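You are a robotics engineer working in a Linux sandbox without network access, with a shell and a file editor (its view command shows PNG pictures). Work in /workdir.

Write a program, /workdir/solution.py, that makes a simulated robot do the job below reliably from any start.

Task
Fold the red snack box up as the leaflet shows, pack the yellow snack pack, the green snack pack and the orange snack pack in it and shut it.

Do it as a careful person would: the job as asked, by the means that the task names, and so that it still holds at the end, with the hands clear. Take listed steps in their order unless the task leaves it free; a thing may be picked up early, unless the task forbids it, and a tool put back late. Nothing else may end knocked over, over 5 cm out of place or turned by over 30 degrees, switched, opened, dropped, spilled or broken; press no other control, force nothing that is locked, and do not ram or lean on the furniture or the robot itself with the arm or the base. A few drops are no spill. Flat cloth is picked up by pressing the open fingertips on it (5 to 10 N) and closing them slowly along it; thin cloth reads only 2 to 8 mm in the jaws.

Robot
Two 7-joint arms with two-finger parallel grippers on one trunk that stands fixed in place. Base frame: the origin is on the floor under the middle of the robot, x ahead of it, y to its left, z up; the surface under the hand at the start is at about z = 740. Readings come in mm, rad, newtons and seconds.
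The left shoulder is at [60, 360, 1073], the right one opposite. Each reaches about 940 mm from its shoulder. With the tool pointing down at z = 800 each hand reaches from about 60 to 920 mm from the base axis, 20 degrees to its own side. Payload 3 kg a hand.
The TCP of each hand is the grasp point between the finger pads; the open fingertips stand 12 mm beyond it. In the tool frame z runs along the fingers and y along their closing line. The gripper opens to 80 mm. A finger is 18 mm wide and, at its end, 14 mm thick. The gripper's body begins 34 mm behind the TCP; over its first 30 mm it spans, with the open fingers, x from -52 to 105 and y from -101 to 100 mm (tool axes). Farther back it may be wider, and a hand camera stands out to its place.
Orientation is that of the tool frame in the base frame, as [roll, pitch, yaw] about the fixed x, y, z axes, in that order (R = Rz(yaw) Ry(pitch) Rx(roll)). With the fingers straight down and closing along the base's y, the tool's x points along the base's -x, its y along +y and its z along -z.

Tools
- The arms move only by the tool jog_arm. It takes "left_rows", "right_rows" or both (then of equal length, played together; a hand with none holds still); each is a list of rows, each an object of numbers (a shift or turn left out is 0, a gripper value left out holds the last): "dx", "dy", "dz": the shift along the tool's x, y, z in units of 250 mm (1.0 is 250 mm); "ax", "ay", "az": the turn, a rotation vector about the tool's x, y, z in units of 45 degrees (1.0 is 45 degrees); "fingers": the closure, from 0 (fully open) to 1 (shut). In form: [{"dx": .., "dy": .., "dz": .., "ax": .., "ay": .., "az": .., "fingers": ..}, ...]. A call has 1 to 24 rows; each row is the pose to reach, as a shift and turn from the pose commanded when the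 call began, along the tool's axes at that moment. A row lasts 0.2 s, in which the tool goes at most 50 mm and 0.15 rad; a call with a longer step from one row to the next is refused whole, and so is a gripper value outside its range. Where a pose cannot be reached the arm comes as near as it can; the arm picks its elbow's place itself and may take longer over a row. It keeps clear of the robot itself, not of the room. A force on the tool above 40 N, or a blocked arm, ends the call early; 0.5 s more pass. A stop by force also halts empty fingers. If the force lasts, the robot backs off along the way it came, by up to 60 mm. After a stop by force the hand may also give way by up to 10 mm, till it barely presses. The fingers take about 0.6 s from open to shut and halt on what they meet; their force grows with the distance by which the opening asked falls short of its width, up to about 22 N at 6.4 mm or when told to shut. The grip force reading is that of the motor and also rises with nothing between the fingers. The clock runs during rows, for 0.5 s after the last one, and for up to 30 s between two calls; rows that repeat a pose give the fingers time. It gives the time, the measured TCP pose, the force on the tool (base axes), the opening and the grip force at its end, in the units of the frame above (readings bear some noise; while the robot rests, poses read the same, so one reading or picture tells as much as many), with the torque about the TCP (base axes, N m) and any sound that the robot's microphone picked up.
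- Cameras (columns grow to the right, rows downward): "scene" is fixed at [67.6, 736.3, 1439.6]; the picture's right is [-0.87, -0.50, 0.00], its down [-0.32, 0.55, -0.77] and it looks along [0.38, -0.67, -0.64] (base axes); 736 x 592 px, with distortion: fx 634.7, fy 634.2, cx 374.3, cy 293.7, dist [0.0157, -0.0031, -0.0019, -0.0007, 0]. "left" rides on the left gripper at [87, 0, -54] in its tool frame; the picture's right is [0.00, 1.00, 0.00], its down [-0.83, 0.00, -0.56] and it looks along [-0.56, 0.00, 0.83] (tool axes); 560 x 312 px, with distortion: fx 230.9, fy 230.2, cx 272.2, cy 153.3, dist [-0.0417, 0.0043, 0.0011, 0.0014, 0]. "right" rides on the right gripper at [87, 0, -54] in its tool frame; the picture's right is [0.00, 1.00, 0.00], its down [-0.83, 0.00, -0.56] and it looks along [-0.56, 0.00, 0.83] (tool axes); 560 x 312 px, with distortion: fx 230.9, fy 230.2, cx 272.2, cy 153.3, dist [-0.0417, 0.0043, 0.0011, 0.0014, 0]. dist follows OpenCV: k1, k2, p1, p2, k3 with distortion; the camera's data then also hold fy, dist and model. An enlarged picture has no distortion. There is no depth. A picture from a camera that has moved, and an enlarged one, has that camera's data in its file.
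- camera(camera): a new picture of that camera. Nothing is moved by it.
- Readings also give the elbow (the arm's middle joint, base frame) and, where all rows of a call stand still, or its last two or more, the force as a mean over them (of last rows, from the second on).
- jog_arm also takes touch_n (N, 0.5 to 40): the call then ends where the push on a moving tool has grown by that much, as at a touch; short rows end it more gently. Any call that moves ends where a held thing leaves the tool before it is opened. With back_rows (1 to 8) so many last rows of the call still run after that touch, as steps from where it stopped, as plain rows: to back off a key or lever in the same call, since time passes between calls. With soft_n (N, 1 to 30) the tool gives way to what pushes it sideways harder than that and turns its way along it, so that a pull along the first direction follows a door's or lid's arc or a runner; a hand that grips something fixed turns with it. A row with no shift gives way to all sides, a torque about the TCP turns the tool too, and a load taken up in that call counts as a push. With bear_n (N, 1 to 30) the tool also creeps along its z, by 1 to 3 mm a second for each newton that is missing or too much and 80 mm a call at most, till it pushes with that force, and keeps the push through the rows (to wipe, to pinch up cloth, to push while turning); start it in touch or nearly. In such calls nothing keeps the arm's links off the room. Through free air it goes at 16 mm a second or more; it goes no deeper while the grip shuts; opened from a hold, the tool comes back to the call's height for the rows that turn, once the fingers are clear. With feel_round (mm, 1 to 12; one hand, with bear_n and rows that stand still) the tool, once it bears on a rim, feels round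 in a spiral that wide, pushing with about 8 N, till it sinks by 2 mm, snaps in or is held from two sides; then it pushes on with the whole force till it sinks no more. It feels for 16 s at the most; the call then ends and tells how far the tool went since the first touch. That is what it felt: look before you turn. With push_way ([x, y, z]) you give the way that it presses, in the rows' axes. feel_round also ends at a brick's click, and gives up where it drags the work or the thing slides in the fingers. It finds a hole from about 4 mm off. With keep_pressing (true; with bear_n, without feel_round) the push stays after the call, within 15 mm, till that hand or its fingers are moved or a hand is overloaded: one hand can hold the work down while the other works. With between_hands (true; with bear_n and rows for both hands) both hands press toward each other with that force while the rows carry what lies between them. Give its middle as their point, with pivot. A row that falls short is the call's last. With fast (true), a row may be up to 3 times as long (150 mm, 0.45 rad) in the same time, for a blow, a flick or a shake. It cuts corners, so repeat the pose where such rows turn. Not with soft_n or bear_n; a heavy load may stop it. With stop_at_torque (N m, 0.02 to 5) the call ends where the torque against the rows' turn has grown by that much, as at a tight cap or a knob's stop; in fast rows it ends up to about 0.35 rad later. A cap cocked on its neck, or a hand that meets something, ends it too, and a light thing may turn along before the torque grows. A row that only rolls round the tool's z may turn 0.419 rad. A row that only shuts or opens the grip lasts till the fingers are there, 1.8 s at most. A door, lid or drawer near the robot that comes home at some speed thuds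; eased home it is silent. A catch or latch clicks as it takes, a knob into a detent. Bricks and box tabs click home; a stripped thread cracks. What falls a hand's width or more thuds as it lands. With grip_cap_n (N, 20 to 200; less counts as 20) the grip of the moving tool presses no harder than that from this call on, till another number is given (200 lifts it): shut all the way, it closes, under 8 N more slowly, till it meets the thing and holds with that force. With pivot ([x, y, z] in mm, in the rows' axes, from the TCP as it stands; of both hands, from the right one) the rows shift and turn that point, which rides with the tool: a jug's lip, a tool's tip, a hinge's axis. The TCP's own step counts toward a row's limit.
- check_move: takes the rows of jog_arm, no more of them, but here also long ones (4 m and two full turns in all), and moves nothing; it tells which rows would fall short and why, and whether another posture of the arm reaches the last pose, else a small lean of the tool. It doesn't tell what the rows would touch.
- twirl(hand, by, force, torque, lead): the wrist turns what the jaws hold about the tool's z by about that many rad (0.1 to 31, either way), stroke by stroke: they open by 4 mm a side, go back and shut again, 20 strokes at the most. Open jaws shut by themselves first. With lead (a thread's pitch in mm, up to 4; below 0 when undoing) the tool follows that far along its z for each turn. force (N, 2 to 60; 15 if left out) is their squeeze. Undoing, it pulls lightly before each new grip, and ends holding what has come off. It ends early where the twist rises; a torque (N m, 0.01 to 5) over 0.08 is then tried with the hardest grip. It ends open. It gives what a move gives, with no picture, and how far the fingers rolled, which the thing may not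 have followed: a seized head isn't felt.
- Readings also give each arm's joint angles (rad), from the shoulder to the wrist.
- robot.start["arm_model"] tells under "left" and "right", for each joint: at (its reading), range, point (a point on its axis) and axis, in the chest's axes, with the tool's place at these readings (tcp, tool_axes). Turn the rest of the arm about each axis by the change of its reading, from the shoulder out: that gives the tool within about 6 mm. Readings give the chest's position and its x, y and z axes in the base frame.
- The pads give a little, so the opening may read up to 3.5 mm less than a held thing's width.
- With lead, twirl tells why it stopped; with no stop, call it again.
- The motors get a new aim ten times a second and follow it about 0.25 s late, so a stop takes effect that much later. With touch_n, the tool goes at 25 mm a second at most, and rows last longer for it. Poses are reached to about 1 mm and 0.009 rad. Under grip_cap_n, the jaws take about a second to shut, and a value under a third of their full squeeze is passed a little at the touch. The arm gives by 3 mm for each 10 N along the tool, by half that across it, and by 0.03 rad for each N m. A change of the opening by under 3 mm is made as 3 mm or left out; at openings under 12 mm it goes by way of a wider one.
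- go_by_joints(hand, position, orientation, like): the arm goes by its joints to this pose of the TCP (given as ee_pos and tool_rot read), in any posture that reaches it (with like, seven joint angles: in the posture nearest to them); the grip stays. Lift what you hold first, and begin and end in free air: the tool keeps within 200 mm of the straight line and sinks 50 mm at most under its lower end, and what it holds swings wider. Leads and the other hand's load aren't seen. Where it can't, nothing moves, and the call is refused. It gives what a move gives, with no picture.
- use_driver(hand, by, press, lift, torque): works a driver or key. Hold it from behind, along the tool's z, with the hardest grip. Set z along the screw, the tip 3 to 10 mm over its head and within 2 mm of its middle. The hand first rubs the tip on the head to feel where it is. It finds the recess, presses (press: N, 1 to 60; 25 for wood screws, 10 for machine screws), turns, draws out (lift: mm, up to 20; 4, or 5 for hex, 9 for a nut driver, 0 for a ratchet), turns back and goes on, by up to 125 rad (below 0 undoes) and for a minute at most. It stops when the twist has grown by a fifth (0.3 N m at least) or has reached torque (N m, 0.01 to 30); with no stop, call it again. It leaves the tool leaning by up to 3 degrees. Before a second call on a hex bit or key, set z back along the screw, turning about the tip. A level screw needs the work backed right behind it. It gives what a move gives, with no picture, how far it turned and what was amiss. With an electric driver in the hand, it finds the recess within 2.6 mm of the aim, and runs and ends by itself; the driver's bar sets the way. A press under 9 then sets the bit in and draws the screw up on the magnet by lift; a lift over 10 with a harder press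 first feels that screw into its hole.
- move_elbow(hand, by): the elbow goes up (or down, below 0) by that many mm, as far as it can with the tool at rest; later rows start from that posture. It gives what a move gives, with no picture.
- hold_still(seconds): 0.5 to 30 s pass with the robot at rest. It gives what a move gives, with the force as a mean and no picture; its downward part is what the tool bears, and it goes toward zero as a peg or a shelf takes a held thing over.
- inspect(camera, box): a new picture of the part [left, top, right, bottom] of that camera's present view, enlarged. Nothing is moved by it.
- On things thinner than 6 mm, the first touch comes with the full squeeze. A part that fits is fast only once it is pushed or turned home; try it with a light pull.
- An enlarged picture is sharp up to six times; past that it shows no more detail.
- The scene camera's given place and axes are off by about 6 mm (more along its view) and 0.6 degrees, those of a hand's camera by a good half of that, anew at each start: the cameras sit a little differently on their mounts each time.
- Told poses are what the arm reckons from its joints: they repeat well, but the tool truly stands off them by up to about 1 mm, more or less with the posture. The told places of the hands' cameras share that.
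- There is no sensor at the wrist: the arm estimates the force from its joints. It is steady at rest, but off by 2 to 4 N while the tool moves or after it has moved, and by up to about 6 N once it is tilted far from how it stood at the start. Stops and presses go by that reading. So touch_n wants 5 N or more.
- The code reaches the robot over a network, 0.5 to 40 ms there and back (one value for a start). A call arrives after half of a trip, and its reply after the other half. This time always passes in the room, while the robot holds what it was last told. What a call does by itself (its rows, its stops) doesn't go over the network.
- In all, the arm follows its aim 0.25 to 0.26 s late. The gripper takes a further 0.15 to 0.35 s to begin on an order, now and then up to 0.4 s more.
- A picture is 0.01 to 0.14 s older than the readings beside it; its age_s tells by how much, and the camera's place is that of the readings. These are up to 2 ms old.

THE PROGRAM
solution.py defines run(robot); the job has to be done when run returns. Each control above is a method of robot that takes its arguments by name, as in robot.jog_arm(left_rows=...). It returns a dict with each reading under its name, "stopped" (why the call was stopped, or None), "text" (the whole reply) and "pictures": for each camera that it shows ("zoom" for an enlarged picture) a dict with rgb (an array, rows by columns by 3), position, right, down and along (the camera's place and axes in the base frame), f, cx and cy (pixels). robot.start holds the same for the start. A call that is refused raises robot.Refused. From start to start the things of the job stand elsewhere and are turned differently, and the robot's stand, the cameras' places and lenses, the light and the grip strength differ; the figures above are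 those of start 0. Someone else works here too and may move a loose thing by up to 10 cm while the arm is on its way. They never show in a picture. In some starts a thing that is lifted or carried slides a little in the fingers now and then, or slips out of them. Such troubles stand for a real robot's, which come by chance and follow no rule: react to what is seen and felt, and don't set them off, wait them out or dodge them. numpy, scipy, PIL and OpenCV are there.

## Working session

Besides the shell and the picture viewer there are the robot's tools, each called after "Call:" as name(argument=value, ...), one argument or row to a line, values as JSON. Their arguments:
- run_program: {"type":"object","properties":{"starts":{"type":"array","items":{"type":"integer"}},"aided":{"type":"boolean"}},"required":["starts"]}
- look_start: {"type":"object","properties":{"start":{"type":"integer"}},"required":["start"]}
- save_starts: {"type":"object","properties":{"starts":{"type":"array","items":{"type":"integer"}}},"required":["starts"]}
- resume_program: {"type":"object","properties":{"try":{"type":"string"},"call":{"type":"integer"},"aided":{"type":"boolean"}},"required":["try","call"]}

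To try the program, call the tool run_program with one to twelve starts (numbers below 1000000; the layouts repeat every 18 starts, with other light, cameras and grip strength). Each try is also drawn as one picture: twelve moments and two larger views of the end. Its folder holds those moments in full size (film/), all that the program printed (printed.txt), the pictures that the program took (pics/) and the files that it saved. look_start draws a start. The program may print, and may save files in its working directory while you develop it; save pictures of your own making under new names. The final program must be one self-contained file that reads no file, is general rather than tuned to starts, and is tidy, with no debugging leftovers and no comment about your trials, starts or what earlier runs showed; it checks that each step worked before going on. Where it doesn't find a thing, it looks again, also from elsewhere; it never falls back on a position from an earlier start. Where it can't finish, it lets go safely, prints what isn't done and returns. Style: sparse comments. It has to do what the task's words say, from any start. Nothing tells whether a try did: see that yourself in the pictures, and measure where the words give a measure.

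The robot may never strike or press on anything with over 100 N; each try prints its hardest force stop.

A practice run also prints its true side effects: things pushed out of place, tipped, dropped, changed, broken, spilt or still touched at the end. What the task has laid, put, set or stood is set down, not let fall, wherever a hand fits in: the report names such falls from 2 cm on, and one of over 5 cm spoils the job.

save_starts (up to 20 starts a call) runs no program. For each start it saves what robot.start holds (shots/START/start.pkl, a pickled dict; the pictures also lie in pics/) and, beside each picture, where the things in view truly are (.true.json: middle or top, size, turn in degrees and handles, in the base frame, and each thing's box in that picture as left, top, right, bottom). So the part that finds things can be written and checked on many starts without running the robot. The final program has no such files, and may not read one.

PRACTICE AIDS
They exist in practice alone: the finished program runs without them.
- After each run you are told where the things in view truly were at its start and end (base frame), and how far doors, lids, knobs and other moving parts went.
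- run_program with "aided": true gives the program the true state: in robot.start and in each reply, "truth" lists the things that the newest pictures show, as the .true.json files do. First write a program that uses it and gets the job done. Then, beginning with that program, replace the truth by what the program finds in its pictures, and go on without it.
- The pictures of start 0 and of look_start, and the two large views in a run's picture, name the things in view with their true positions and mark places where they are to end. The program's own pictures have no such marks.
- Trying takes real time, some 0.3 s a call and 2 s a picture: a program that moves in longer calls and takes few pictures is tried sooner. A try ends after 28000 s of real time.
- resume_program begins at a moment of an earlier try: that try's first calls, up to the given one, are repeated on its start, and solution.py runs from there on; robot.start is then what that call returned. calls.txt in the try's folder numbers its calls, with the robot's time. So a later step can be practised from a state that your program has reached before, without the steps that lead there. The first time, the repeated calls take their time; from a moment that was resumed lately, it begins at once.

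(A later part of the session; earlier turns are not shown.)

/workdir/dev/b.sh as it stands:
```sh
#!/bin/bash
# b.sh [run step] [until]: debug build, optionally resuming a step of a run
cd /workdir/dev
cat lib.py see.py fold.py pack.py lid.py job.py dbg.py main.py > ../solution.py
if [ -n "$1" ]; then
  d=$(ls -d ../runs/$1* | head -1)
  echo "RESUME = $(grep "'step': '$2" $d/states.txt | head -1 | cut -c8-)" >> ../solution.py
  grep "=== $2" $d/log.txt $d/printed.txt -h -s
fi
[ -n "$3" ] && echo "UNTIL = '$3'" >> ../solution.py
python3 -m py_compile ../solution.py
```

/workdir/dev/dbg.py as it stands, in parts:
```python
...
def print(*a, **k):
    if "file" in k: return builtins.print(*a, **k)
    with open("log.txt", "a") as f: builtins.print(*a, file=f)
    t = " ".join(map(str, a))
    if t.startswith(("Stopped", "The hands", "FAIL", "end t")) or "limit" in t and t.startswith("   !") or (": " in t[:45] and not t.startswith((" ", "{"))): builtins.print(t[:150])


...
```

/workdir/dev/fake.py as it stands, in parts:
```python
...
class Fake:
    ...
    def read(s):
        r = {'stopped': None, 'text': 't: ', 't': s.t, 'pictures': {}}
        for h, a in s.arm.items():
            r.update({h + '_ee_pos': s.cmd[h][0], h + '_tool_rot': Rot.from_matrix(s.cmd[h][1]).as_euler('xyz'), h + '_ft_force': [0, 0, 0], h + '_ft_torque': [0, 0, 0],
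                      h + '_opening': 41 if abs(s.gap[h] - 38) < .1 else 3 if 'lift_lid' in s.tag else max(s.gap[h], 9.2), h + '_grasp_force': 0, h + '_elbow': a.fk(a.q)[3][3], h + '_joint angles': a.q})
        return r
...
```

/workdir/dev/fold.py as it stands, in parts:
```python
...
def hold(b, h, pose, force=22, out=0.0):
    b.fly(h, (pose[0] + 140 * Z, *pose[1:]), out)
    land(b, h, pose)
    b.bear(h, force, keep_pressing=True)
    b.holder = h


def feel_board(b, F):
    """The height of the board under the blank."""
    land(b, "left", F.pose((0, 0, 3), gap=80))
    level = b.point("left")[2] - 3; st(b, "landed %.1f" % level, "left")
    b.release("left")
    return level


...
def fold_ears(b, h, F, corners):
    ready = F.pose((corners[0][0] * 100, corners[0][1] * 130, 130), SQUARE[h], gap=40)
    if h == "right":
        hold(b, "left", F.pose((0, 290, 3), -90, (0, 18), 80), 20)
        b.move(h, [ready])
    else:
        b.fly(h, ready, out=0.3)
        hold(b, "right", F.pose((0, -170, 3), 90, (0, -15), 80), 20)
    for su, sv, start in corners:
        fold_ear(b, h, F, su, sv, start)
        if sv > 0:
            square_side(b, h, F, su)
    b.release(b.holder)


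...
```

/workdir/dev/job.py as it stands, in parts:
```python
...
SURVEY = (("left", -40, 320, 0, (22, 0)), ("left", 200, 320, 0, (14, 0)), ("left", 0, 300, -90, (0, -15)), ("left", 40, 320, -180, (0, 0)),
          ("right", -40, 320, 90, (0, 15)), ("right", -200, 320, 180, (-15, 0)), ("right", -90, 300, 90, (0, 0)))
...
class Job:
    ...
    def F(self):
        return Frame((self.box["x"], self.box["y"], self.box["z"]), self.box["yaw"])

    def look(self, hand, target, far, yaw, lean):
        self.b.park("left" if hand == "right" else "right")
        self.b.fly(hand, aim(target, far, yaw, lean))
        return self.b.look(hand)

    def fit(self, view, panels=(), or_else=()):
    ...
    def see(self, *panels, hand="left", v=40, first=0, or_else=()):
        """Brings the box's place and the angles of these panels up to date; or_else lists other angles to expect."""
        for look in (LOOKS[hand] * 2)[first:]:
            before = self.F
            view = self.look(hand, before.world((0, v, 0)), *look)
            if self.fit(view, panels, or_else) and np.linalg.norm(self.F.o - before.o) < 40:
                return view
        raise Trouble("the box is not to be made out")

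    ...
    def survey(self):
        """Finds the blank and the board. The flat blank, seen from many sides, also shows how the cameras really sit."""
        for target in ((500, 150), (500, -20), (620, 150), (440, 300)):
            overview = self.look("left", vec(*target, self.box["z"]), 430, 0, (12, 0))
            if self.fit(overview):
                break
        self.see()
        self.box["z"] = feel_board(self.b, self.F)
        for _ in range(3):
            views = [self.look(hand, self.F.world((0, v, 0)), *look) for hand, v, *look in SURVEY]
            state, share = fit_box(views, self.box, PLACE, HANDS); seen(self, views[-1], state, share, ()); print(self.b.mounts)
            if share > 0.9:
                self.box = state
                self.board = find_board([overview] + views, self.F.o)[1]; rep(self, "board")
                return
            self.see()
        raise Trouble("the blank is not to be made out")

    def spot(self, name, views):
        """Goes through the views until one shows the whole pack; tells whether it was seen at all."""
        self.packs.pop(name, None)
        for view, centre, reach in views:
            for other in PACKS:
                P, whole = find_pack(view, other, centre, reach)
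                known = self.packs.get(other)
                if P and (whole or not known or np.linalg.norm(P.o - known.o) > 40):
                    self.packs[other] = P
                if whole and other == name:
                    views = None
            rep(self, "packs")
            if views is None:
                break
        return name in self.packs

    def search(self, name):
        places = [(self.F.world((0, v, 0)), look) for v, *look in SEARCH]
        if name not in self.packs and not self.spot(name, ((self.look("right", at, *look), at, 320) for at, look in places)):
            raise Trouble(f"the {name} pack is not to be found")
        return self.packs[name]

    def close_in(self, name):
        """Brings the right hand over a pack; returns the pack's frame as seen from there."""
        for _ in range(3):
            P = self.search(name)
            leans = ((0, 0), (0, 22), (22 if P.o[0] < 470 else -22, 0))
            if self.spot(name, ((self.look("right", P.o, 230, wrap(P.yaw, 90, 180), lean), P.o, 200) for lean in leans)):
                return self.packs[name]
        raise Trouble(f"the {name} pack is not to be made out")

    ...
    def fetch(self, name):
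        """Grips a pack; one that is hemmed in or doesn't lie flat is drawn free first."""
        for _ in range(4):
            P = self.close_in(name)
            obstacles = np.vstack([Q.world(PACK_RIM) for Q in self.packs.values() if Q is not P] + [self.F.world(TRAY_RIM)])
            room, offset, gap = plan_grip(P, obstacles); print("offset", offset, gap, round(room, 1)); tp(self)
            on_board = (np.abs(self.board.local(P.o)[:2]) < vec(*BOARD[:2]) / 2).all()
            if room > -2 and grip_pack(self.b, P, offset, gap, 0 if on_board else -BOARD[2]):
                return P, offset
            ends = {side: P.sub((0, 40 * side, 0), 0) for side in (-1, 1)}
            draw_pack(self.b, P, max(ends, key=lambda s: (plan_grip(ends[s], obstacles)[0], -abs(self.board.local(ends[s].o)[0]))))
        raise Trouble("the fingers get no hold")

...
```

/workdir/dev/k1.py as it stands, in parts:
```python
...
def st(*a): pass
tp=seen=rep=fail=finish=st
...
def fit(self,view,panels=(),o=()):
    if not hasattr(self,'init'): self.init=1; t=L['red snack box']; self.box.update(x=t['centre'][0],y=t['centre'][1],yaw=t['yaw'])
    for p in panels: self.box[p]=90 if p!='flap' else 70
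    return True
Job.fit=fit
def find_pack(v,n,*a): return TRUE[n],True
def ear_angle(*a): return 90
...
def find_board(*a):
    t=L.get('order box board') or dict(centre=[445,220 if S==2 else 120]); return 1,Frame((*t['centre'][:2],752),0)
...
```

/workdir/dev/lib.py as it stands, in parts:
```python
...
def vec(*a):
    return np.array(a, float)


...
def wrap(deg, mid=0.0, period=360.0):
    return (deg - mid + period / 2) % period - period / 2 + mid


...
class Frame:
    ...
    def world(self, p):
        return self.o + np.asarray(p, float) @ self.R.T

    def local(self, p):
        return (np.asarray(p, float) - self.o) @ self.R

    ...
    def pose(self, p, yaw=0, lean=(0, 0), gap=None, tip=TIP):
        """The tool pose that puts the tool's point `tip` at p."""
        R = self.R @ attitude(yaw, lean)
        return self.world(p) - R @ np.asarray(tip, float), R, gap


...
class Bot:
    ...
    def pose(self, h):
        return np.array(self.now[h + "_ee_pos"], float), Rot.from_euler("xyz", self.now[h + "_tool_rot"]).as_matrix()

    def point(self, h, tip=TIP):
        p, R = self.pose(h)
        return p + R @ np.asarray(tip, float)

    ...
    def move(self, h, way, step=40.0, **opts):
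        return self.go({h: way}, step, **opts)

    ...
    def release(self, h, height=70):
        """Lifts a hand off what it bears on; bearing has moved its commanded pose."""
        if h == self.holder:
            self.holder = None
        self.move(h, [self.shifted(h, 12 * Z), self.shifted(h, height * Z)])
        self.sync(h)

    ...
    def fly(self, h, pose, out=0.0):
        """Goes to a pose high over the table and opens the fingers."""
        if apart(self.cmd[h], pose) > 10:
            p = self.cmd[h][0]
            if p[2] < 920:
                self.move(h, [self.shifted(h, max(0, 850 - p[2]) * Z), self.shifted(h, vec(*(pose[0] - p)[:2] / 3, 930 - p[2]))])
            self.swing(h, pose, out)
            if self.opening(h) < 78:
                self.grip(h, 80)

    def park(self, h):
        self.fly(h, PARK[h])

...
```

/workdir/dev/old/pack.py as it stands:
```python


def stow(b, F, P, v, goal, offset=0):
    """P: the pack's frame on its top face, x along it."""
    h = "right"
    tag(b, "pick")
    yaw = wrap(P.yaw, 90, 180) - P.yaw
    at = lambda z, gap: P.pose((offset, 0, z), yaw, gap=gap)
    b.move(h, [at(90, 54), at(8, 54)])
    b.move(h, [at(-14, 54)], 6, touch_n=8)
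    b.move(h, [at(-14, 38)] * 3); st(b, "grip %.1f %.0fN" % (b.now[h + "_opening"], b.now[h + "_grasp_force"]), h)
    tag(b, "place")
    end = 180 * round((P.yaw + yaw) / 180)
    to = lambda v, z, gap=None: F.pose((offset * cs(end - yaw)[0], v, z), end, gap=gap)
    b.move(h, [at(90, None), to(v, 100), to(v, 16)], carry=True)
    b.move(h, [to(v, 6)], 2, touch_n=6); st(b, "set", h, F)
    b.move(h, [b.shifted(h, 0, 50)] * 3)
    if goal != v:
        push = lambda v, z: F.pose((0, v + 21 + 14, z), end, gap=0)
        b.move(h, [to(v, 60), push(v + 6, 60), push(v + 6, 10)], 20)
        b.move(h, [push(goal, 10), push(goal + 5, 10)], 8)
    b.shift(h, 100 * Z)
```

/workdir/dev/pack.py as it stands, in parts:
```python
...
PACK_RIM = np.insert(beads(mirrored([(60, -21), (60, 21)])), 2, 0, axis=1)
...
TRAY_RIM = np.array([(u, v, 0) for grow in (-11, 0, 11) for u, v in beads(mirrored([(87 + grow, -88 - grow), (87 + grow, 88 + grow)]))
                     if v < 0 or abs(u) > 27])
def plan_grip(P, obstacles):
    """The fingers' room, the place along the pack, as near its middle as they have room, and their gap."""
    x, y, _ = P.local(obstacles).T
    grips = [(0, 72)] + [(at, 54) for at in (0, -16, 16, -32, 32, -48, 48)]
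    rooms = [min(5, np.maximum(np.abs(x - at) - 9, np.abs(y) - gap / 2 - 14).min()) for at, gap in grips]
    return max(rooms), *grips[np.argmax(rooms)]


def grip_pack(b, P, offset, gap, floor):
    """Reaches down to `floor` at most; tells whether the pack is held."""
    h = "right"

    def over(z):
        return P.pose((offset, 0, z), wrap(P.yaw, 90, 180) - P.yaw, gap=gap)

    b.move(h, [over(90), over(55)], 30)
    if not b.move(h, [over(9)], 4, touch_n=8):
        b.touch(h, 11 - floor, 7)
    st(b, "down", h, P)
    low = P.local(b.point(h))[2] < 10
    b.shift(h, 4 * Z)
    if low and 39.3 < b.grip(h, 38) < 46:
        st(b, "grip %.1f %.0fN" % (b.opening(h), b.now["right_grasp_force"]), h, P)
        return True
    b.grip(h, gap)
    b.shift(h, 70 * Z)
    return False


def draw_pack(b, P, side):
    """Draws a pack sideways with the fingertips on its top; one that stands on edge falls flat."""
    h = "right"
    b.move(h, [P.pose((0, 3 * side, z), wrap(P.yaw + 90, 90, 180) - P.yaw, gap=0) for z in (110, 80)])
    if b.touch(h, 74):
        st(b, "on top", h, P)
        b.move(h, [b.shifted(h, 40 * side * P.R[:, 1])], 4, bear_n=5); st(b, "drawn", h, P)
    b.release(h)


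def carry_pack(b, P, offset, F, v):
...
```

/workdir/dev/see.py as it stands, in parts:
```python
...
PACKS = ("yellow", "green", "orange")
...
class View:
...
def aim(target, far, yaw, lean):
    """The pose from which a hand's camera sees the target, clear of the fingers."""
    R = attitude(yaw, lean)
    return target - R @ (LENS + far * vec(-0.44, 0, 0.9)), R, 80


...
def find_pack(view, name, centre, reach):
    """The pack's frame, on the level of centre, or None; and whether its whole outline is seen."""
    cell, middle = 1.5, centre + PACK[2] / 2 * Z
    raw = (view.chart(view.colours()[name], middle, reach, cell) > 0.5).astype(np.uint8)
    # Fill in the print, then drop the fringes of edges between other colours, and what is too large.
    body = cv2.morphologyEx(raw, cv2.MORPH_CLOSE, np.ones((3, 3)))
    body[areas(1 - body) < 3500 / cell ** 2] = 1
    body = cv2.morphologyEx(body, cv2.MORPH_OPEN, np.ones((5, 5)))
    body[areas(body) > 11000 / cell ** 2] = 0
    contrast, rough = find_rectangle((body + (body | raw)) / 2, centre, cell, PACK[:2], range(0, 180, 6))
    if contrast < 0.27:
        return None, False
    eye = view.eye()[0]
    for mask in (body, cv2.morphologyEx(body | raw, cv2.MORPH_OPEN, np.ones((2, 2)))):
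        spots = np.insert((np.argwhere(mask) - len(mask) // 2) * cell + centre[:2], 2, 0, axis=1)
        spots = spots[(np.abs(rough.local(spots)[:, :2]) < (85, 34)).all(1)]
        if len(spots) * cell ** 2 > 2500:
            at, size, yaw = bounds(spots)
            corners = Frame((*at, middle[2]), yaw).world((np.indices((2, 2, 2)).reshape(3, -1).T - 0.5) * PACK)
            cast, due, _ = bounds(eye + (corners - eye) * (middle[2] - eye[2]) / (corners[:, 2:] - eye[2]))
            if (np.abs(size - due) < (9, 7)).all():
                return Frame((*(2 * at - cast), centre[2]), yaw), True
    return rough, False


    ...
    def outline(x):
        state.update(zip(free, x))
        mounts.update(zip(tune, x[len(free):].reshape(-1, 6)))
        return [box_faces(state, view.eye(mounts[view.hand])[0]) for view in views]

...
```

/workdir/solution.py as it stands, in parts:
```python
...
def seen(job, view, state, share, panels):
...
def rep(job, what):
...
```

```bash
cd /workdir/dev && python3 - <<'E'
def sub(f,a,b):
    s=open(f).read(); assert s.count(a)==1,(f,a,s.count(a)); open(f,'w').write(s.replace(a,b))
sub('lib.py','if p[2] < 920:','if p[2] < 890:')
sub('see.py','''or None; and whether its whole outline is seen."""''','''or None; and how well it is seen: 1 for its whole outline."""''')
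sub('see.py','return None, False','return None, 0')
sub('see.py','centre[2]), yaw), True\n    return rough, False','centre[2]), yaw), 1\n    return rough, min(contrast, 0.99)')
sub('job.py','''        self.packs.pop(name, None)
        for view, centre, reach in views:
            for other in PACKS:
                P, whole = find_pack(view, other, centre, reach)
                known = self.packs.get(other)
                if P and (whole or not known or np.linalg.norm(P.o - known.o) > 40):
                    self.packs[other] = P
                if whole and other == name:
                    views = None
            rep(self, "packs")
            if views is None:
                break
        return name in self.packs
''','''        self.packs.pop(name, None)
        best = 0
        for view, centre, reach in views:
            for other in PACKS:
                P, seen_ = find_pack(view, other, centre, reach)
                if other == name and seen_ > best:
                    self.packs[name], best = P, seen_
                elif other != name and P and (seen_ == 1 or other not in self.packs):
                    self.packs[other] = P
            rep(self, "packs")
            if best == 1:
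                break
        return best > 0
'''.replace('seen_','score'))
sub('job.py','''    def look(self, hand, target, far, yaw, lean):
        self.b.park("left" if hand == "right" else "right")
        self.b.fly(hand, aim(target, far, yaw, lean))
        return self.b.look(hand)
''','''    def views(self, hand, target, *looks):
        """A view of the target for each look (distance, yaw, lean) that the arm can take."""
        self.b.park("left" if hand == "right" else "right")
        for look in looks:
            with suppress(Trouble):
                self.b.fly(hand, aim(target, *look))
                yield self.b.look(hand)
''')
sub('job.py','''            view = self.look(hand, before.world((0, v, 0)), *look)
            if self.fit(view, panels, or_else) and np.linalg.norm(self.F.o - before.o) < 40:
                return view
''','''            for view in self.views(hand, before.world((0, v, 0)), look):
                if self.fit(view, panels, or_else) and np.linalg.norm(self.F.o - before.o) < 40:
                    return view
''')
sub('job.py','''        for target in ((500, 150), (500, -20), (620, 150), (440, 300)):
            overview = self.look("left", vec(*target, self.box["z"]), 430, 0, (12, 0))
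            if self.fit(overview):
                break
''','''        for target in ((500, 150), (500, -20), (620, 150), (440, 300)):
            overview = list(self.views("left", vec(*target, self.box["z"]), (430, 0, (12, 0))))
            if any(map(self.fit, overview)):
                break
''')
sub('job.py','''            views = [self.look(hand, self.F.world((0, v, 0)), *look) for hand, v, *look in SURVEY]''','''            views = [view for hand, v, *look in SURVEY for view in self.views(hand, self.F.world((0, v, 0)), look)]''')
sub('job.py','find_board([overview] + views,','find_board(overview + views,')
sub('job.py','''        if name not in self.packs and not self.spot(name, ((self.look("right", at, *look), at, 320) for at, look in places)):''','''        views = ((view, at, 320) for at, look in places for view in self.views("right", at, look))
        if name not in self.packs and not self.spot(name, views):''')
sub('job.py','''            leans = ((0, 0), (0, 22), (22 if P.o[0] < 470 else -22, 0))
            if self.spot(name, ((self.look("right", P.o, 230, wrap(P.yaw, 90, 180), lean), P.o, 200) for lean in leans)):
''','''            leans = ((0, 0), (0, 22 if P.o[1] < 50 else -15), (22 if P.o[0] < 470 else -22, 0))
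            looks = [(230, wrap(P.yaw, 90, 180), lean) for lean in leans]
            if self.spot(name, ((view, P.o, 200) for view in self.views("right", P.o, *looks))):
''')
sub('job.py','''        for _ in range(4):
            P = self.close_in(name)
''','''        for drawn in (False, True):
            P = self.close_in(name)
''')
sub('job.py','''            draw_pack(self.b, P, max(ends, key=lambda s: (plan_grip(ends[s], obstacles)[0], -abs(self.board.local(ends[s].o)[0]))))
''','''            side = max(ends, key=lambda s: (plan_grip(ends[s], obstacles)[0], -np.linalg.norm(ends[s].o - self.F.o)))
            if not drawn:
                draw_pack(self.b, P, side, self.F)
''')
sub('pack.py','''def draw_pack(b, P, side):''','''def draw_pack(b, P, side, F):''')
sub('pack.py','''    h = "right"
    b.move(h, [P.pose((0, 3 * side, z),''','''    h = "right"
    hold_lid(b, F)
    b.move(h, [P.pose((0, 3 * side, z),''')
sub('pack.py','''st(b, "drawn", h, P)
    b.release(h)
''','''st(b, "drawn", h, P)
    b.release(h)
    b.release("left")
''')
sub('fold.py','''        hold(b, "left", F.pose((0, 290, 3), -90, (0, 18), 80), 20)
''','''        hold_lid(b, F)
''')
sub('fold.py','''def feel_board''','''def hold_lid(b, F):
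    hold(b, "left", F.pose((0, 290, 3), -90, (0, 18), 80), 20)


def feel_board''')
sub('k1.py','return TRUE[n],True','return TRUE[n],1')
E
python3 k1.py 0 5 | cut -c1-220; ./b.sh 064_start9 'pack the snacks' 'pack the snacks' && echo "DROPS[:] = [(0,-80,0), None, (60,-92,25), (0,-112,0), None, (-30,-50,150), (0,40,180)]" >> ../solution.py
```

```text
0 t=799 goal [392. 100. 752.] 0.0 offset 48 54 4.7 [fold-sides/fold_lengthwise1: L swing -1] [fold-ears/fold_earsr: R q7 0]
5 t=803 goal [566. 162. 752.] 0.0 [find-blank: R reach 7] [fold-ears/fold_earsr: R q7 3] [fold-flap/fold_lengthwise1: arms -1]
=== pack the snacks call 195 t=403
```

Call:
resume_program(
  try="064_start9",
  call=195,
  aided=true,
)

```text
start 9: the program ran to its end; ended at 991 s after 367 calls; force stops 0; side effects: pack chilli was dropped, not set down; orange snack pack was let fall 8 cm into its place; picture: runs/067_start9/film.png
truly, at the start (base frame, mm): red snack box middle [445.0, 163.0, 753.0], turned 0.0 degrees; yellow snack pack middle [611.0, -149.0, 762.0], turned 39.0 degrees; red snack box inside top [445.0, 165.0, 755.0], turned 0.0 degrees; green snack pack middle [496.0, -148.0, 762.0], turned 81.0 degrees; orange snack pack middle [318.0, -174.0, 762.0], turned -69.0 degrees; order box leaflet middle [748.0, 200.0, 873.0], turned -82.0 degrees; red snack box right side middle [556.0, 164.0, 753.0], turned to 0.0 degrees (shut 90.0, open 0.0); red snack box right back ear middle [556.0, 279.0, 753.0], turned to 0.0 degrees (shut 90.0, open 0.0); red snack box inner wall middle [445.0, -8.0, 753.0], turned to 0.0 degrees (shut 90.0, open 0.0); red snack box right front ear middle [556.0, 46.0, 753.0], turned to -0.0 degrees (shut 90.0, open 0.0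); order box board middle [445.0, 170.0, 746.0], turned -90.0 degrees; red snack box wall top middle [445.0, 19.0, 753.0], turned to -0.0 degrees (shut 90.0, open 0.0); red snack box back wall middle [445.0, 280.0, 753.0], turned to -0.0 degrees (shut 90.0, open 0.0); red snack box right lid wing middle [546.0, 394.0, 753.0], turned to 0.0 degrees (shut 90.0, open 0.0); red snack box front wall middle [445.0, 47.0, 753.0], turned to -0.0 degrees (shut 90.0, open 0.0); red snack box lid middle [445.0, 391.0, 753.0], turned to 0.0 degrees (shut 90.0, open 0.0)
truly, at the end (base frame, mm): red snack box middle [407.0, 154.0, 753.0], turned 0.0 degrees; yellow snack pack middle [407.0, 113.0, 765.0], turned -3.0 degrees; red snack box inside top [407.0, 156.0, 755.0], turned 0.0 degrees; green snack pack middle [393.0, 160.0, 765.0], turned -7.0 degrees; orange snack pack middle [419.0, 209.0, 774.0], turned 1.0 degrees; red snack box lid flap middle [410.0, 488.0, 754.0], turned to 0.1 degrees (shut 90.0, open 0.0); red snack box lid middle [409.0, 382.0, 753.0], turned to -0.0 degrees (shut 90.0, open 0.0); red snack box right lid wing middle [510.0, 384.0, 754.0], turned to 0.1 degrees (shut 90.0, open 0.0); red snack box left lid wing middle [308.0, 386.0, 754.0], turned to 0.1 degrees (shut 90.0, open 0.0); red snack box right back ear middle [468.0, 251.0, 778.0], turned to 71.3 degrees (shut 90.0, open 0.0); red snack box back wall middle [408.0, 271.0, 753.0], turned to 0.0 degrees (shut 90.0, open 0.0); red snack box left back ear middle [349.0, 244.0, 777.0], turned to 88.5 degrees (shut 90.0, open 0.0); red snack box right side middle [494.0, 153.0, 778.0], turned to 89.0 degrees (shut 90.0, open 0.0); order box board middle [445.0, 170.0, 746.0], turned -90.0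 degrees; red snack box left side middle [321.0, 155.0, 778.0], turned to 91.3 degrees (shut 90.0, open 0.0)
truly, parts that move: red snack box right side turns from 90 (shut) to 0 (open) degrees: 0 at the start, 0 to 90.6 on the way, 89 at the end; red snack box right back ear turns from 90 (shut) to 0 (open) degrees: 0 at the start, 0 to 88.7 on the way, 71.3 at the end; red snack box inner wall turns from 90 (shut) to 0 (open) degrees: 0 at the start, 0 to 92.1 on the way, 92 at the end; red snack box right front ear turns from 90 (shut) to 0 (open) degrees: -0 at the start, -0 to 89.6 on the way, 89.6 at the end; red snack box wall top turns from 90 (shut) to 0 (open) degrees: -0 at the start, -0 to 87.1 on the way, 87.1 at the end; red snack box back wall turns from 90 (shut) to 0 (open) degrees: -0 at the start, -0 to 0.1 on the way, 0 at the end; red snack box right lid wing turns from 90 (shut) to 0 (open) degrees: 0 at the start, 0 to 0.1 on the way, 0.1 at the end; red snack box front wall turns from 90 (shut) to 0 (open) degrees: -0 at the start, -0 to 89.4 on the way, 89.4 at the end
pack the yellow pack: injected drop at (0, -80, 0)
FAIL call 10 t=425 box 402,157,753 y-1 t0 nS=91 nBE=89
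pack the yellow pack: the fingers get no hold
FAIL call 45 t=483 box 402,157,753 y-1 t0 
pack the green pack: injected drop at (60, -92, 25)
FAIL call 113 t=608 box 402,153,753 y-1 t0 
pack the green pack: injected drop at (0, -112, 0)
FAIL call 131 t=636 box 402,153,753 y-1 t0 
pack the orange pack: injected drop at (-30, -50, 150)
FAIL call 174 t=710 box 402,152,753 y-1 t0 
pack the orange pack: the fingers get no hold
FAIL call 209 t=766 box 405,153,753 y0 t0 fFE=90
pack the orange pack: the fingers get no hold
FAIL call 249 t=828 box 406,153,753 y0 t0 
pack the orange pack: the fingers get no hold
FAIL call 289 t=890 box 407,154,753 y0 t0 fBE=58
pack the orange pack: the fingers get no hold
FAIL call 329 t=954 box 407,154,753 y0 t0 
pack the orange pack: injected drop at (0, 40, 180)
FAIL call 347 t=980 box 407,154,753 y0 t0 
Stopped: could not pack the orange pack. Not done: pack the snacks.
end t=991 box 407,154,753 y0 t0 nS=91 fS=89 nBE=88 fBE=71 BW=0 LID=-0 nW=0 fW=0 FL=0
```

```bash
cd /workdir/dev && grep "^   true\|^offset\|^on top\|^drawn\|^down\|^grip\|^set\|^pushed\|^pack the" ../runs/067_start9/log.txt | sed 's/ gap [0-9.]*\/[0-9]*N//; s/ F\[[^]]*\]//; s/ box [0-9,]* y[-0-9]* t0//' | cut -c1-110
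```

```text
offset 0 72 5
   true y [ 214. -303.   10.] y39 t0 | g [  99. -304.   10.] y81 t0 | o [ -79. -332.   10.] y-69 t0
down t=416 [ 0.5 -0.5  0.4] fS=91 fBE=89 FW=89 WT=87 IW=92
grip 41.3 18N t=419 [ 0.5 -0.6  2.3] 
pack the yellow pack: injected drop at (0, -80, 0)
offset 16 54 -7.6
   true y [ -5. -69.  24.] y-1 t90 | g [ 101. -303.   10.] y81 t0 | o [ -77. -332.   10.] y-69 t0
on top t=466 [-0.3  3.1 42.5]  bw~-0
drawn t=468 [-0.1 43.  38. ]  bw~-0
offset -48 54 -6.8
   true y [-11. -46.  13.] y2 t180 | g [ 101. -303.   10.] y81 t0 | o [ -77. -332.   10.] y-69 t0
pack the yellow pack: the fingers get no hold
offset 48 54 -6.0
   true y [-11. -46.  13.] y2 t180 | g [ 101. -303.   10.] y81 t0 | o [ -77. -332.   10.] y-69 t0
on top t=525 [ 0.3  2.2 20.5]  bw~-0
drawn t=527 [ 0.6 42.4 20.3]  bw~-0
offset 0 72 5
   true y [-12. -16.  13.] y6 t180 | g [ 101. -303.   10.] y81 t0 | o [ -77. -332.   10.] y-69 t0
down t=550 [-0.5  0.2  3.1] 
grip 41.0 13N t=552 [-0.8 -0.   7.1] 
set t=560 [-0.3 26.1 10.1] 
pushed t=585 [ 0.5 -4.4  9.9] 
offset 0 72 5
   true y [  1. -37.  13.] y-1 t180 | g [ 100. -299.   10.] y81 t0 | o [ -77. -328.   10.] y-69 t0
down t=601 [ 0.2 -0.3  0.4] 
grip 41.3 17N t=603 [-0.  -0.4  2. ] 
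pack the green pack: injected drop at (60, -92, 25)
offset 0 54 5
   true y [  1. -36.  13.] y-1 t180 | g [  78. -150.   10.] y7 t180 | o [ -76. -328.   10.] y-69 t0
down t=630 [-0.7  0.7  2.7] 
grip 41.0 14N t=633 [-0.4  0.8  6.1] 
pack the green pack: injected drop at (0, -112, 0)
offset 0 54 5
   true y [  1. -36.  13.] y-1 t180 | g [  -1. -152.   10.] y-6 t0 | o [ -76. -328.   10.] y-69 t0
down t=656 [0.8 0.2 2.9] 
grip 41.0 13N t=658 [0.5 0.  7.2] 
set t=666 [ 0.  25.8 13.3] 
pushed t=682 [-1.3 40.4  8.7] 
offset 0 72 5
   true y [  0. -38.  13.] y-1 t180 | g [-4.  4. 13.] y-1 t0 | o [ -77. -327.   10.] y-69 t0
down t=702 [-0.3 -0.3  0.6] 
grip 41.0 14N t=705 [-0.1 -0.6  4.2] 
pack the orange pack: injected drop at (-30, -50, 150)
offset -32 54 -7.3
   true y [  1. -38.  13.] y-1 t180 | g [-4.  4. 13.] y-1 t0 | o [-3. -7. 33.] y-31 t180
on top t=748 [-0.4 -2.6 40.4]  bw~-0
drawn t=751 [  0.4 -42.   40.1]  bw~-0
offset 16 54 -7.1
   true y [  5. -37.  13.] y-1 t180 | g [-1.  5. 13.] y-1 t0 | o [27. -1. 33.] y-31 t180
pack the orange pack: the fingers get no hold
offset -48 54 -7.1
   true y [  1. -37.  13.] y-1 t180 | g [-5.  5. 13.] y-1 t0 | o [23. -2. 33.] y-31 t180
on top t=802 [-0.8  2.8 40.4]  bw~-0
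drawn t=805 [-0.5 43.1 40. ] 
offset -48 54 3.6
   true y [  2. -36.  13.] y-1 t180 | g [-3.  6. 13.] y-1 t0 | o [35. 21. 33.] y-55 t180
down t=826 [-47.8   1.4  24.3] 
pack the orange pack: the fingers get no hold
offset -48 54 3.2
   true y [  0. -38.  13.] y-1 t180 | g [-4.  5. 13.] y-1 t0 | o [34. 19. 33.] y-55 t180
down t=850 [-47.4   0.4  24.1] 
on top t=872 [ 0.3  2.9 40.3] 
drawn t=875 [-1.  42.4 39.5] fS=89 fBE=56
offset 32 54 -6.9
   true y [  1. -37.  13.] y-1 t180 | g [-0. 15. 13.] y-9 t0 | o [59. 33. 32.] y-84 t168
pack the orange pack: the fingers get no hold
offset 32 54 -5.6
   true y [  1. -38.  13.] y-1 t180 | g [-0. 14. 13.] y-9 t0 | o [58. 33. 32.] y-84 t168
on top t=929 [ 0.3  2.8 38.4] fBE=63
drawn t=931 [ 0.1 41.5 38.1] fBE=71
offset 16 54 5
   true y [  1. -41.  13.] y-3 t180 | g [-11.   6.  13.] y-7 t0 | o [21. 32. 31.] y-85 t163
down t=951 [17.4 -1.  36.1] 
pack the orange pack: the fingers get no hold
offset 0 72 5
   true y [  1. -41.  13.] y-3 t180 | g [-12.   6.  13.] y-7 t0 | o [20. 32. 31.] y-85 t163
down t=972 [-0.4 -0.9  0.8] 
grip 41.9 21N t=975 [-1.  -0.2  2.6] 
pack the orange pack: injected drop at (0, 40, 180)
```

```bash
cd /workdir/dev && python3 - <<'E'
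def sub(f,a,b):
    s=open(f).read(); assert s.count(a)==1,(f,a,s.count(a)); open(f,'w').write(s.replace(a,b))
sub('pack.py','''    low = P.local(b.point(h))[2] < 10
''','''    low = P.local(b.point(h))[2] < 30
''')
sub('job.py','''            obstacles = np.vstack([Q.world(PACK_RIM) for Q in self.packs.values() if Q is not P] + [self.F.world(TRAY_RIM)])
            room, offset, gap = plan_grip(P, obstacles); print("offset", offset, gap, round(room, 1)); tp(self)
''','''            walls = self.F.world(TRAY_RIM)
            obstacles = np.vstack([Q.world(PACK_RIM) for Q in self.packs.values() if Q is not P] + [walls])
            room, offset, gap = plan_grip(P, obstacles)
            if room <= -2:
                # It may lie on top of the others.
                room, offset, gap = plan_grip(P, walls)
            print("offset", offset, gap, round(room, 1)); tp(self)
''')
E
./b.sh; python3 k1.py 0 | cut -c1-100
```

```text
0 t=799 goal [392. 100. 752.] 0.0 offset 48 54 4.7 [fold-sides/fold_lengthwise1: L swing -1] [fold-e
```

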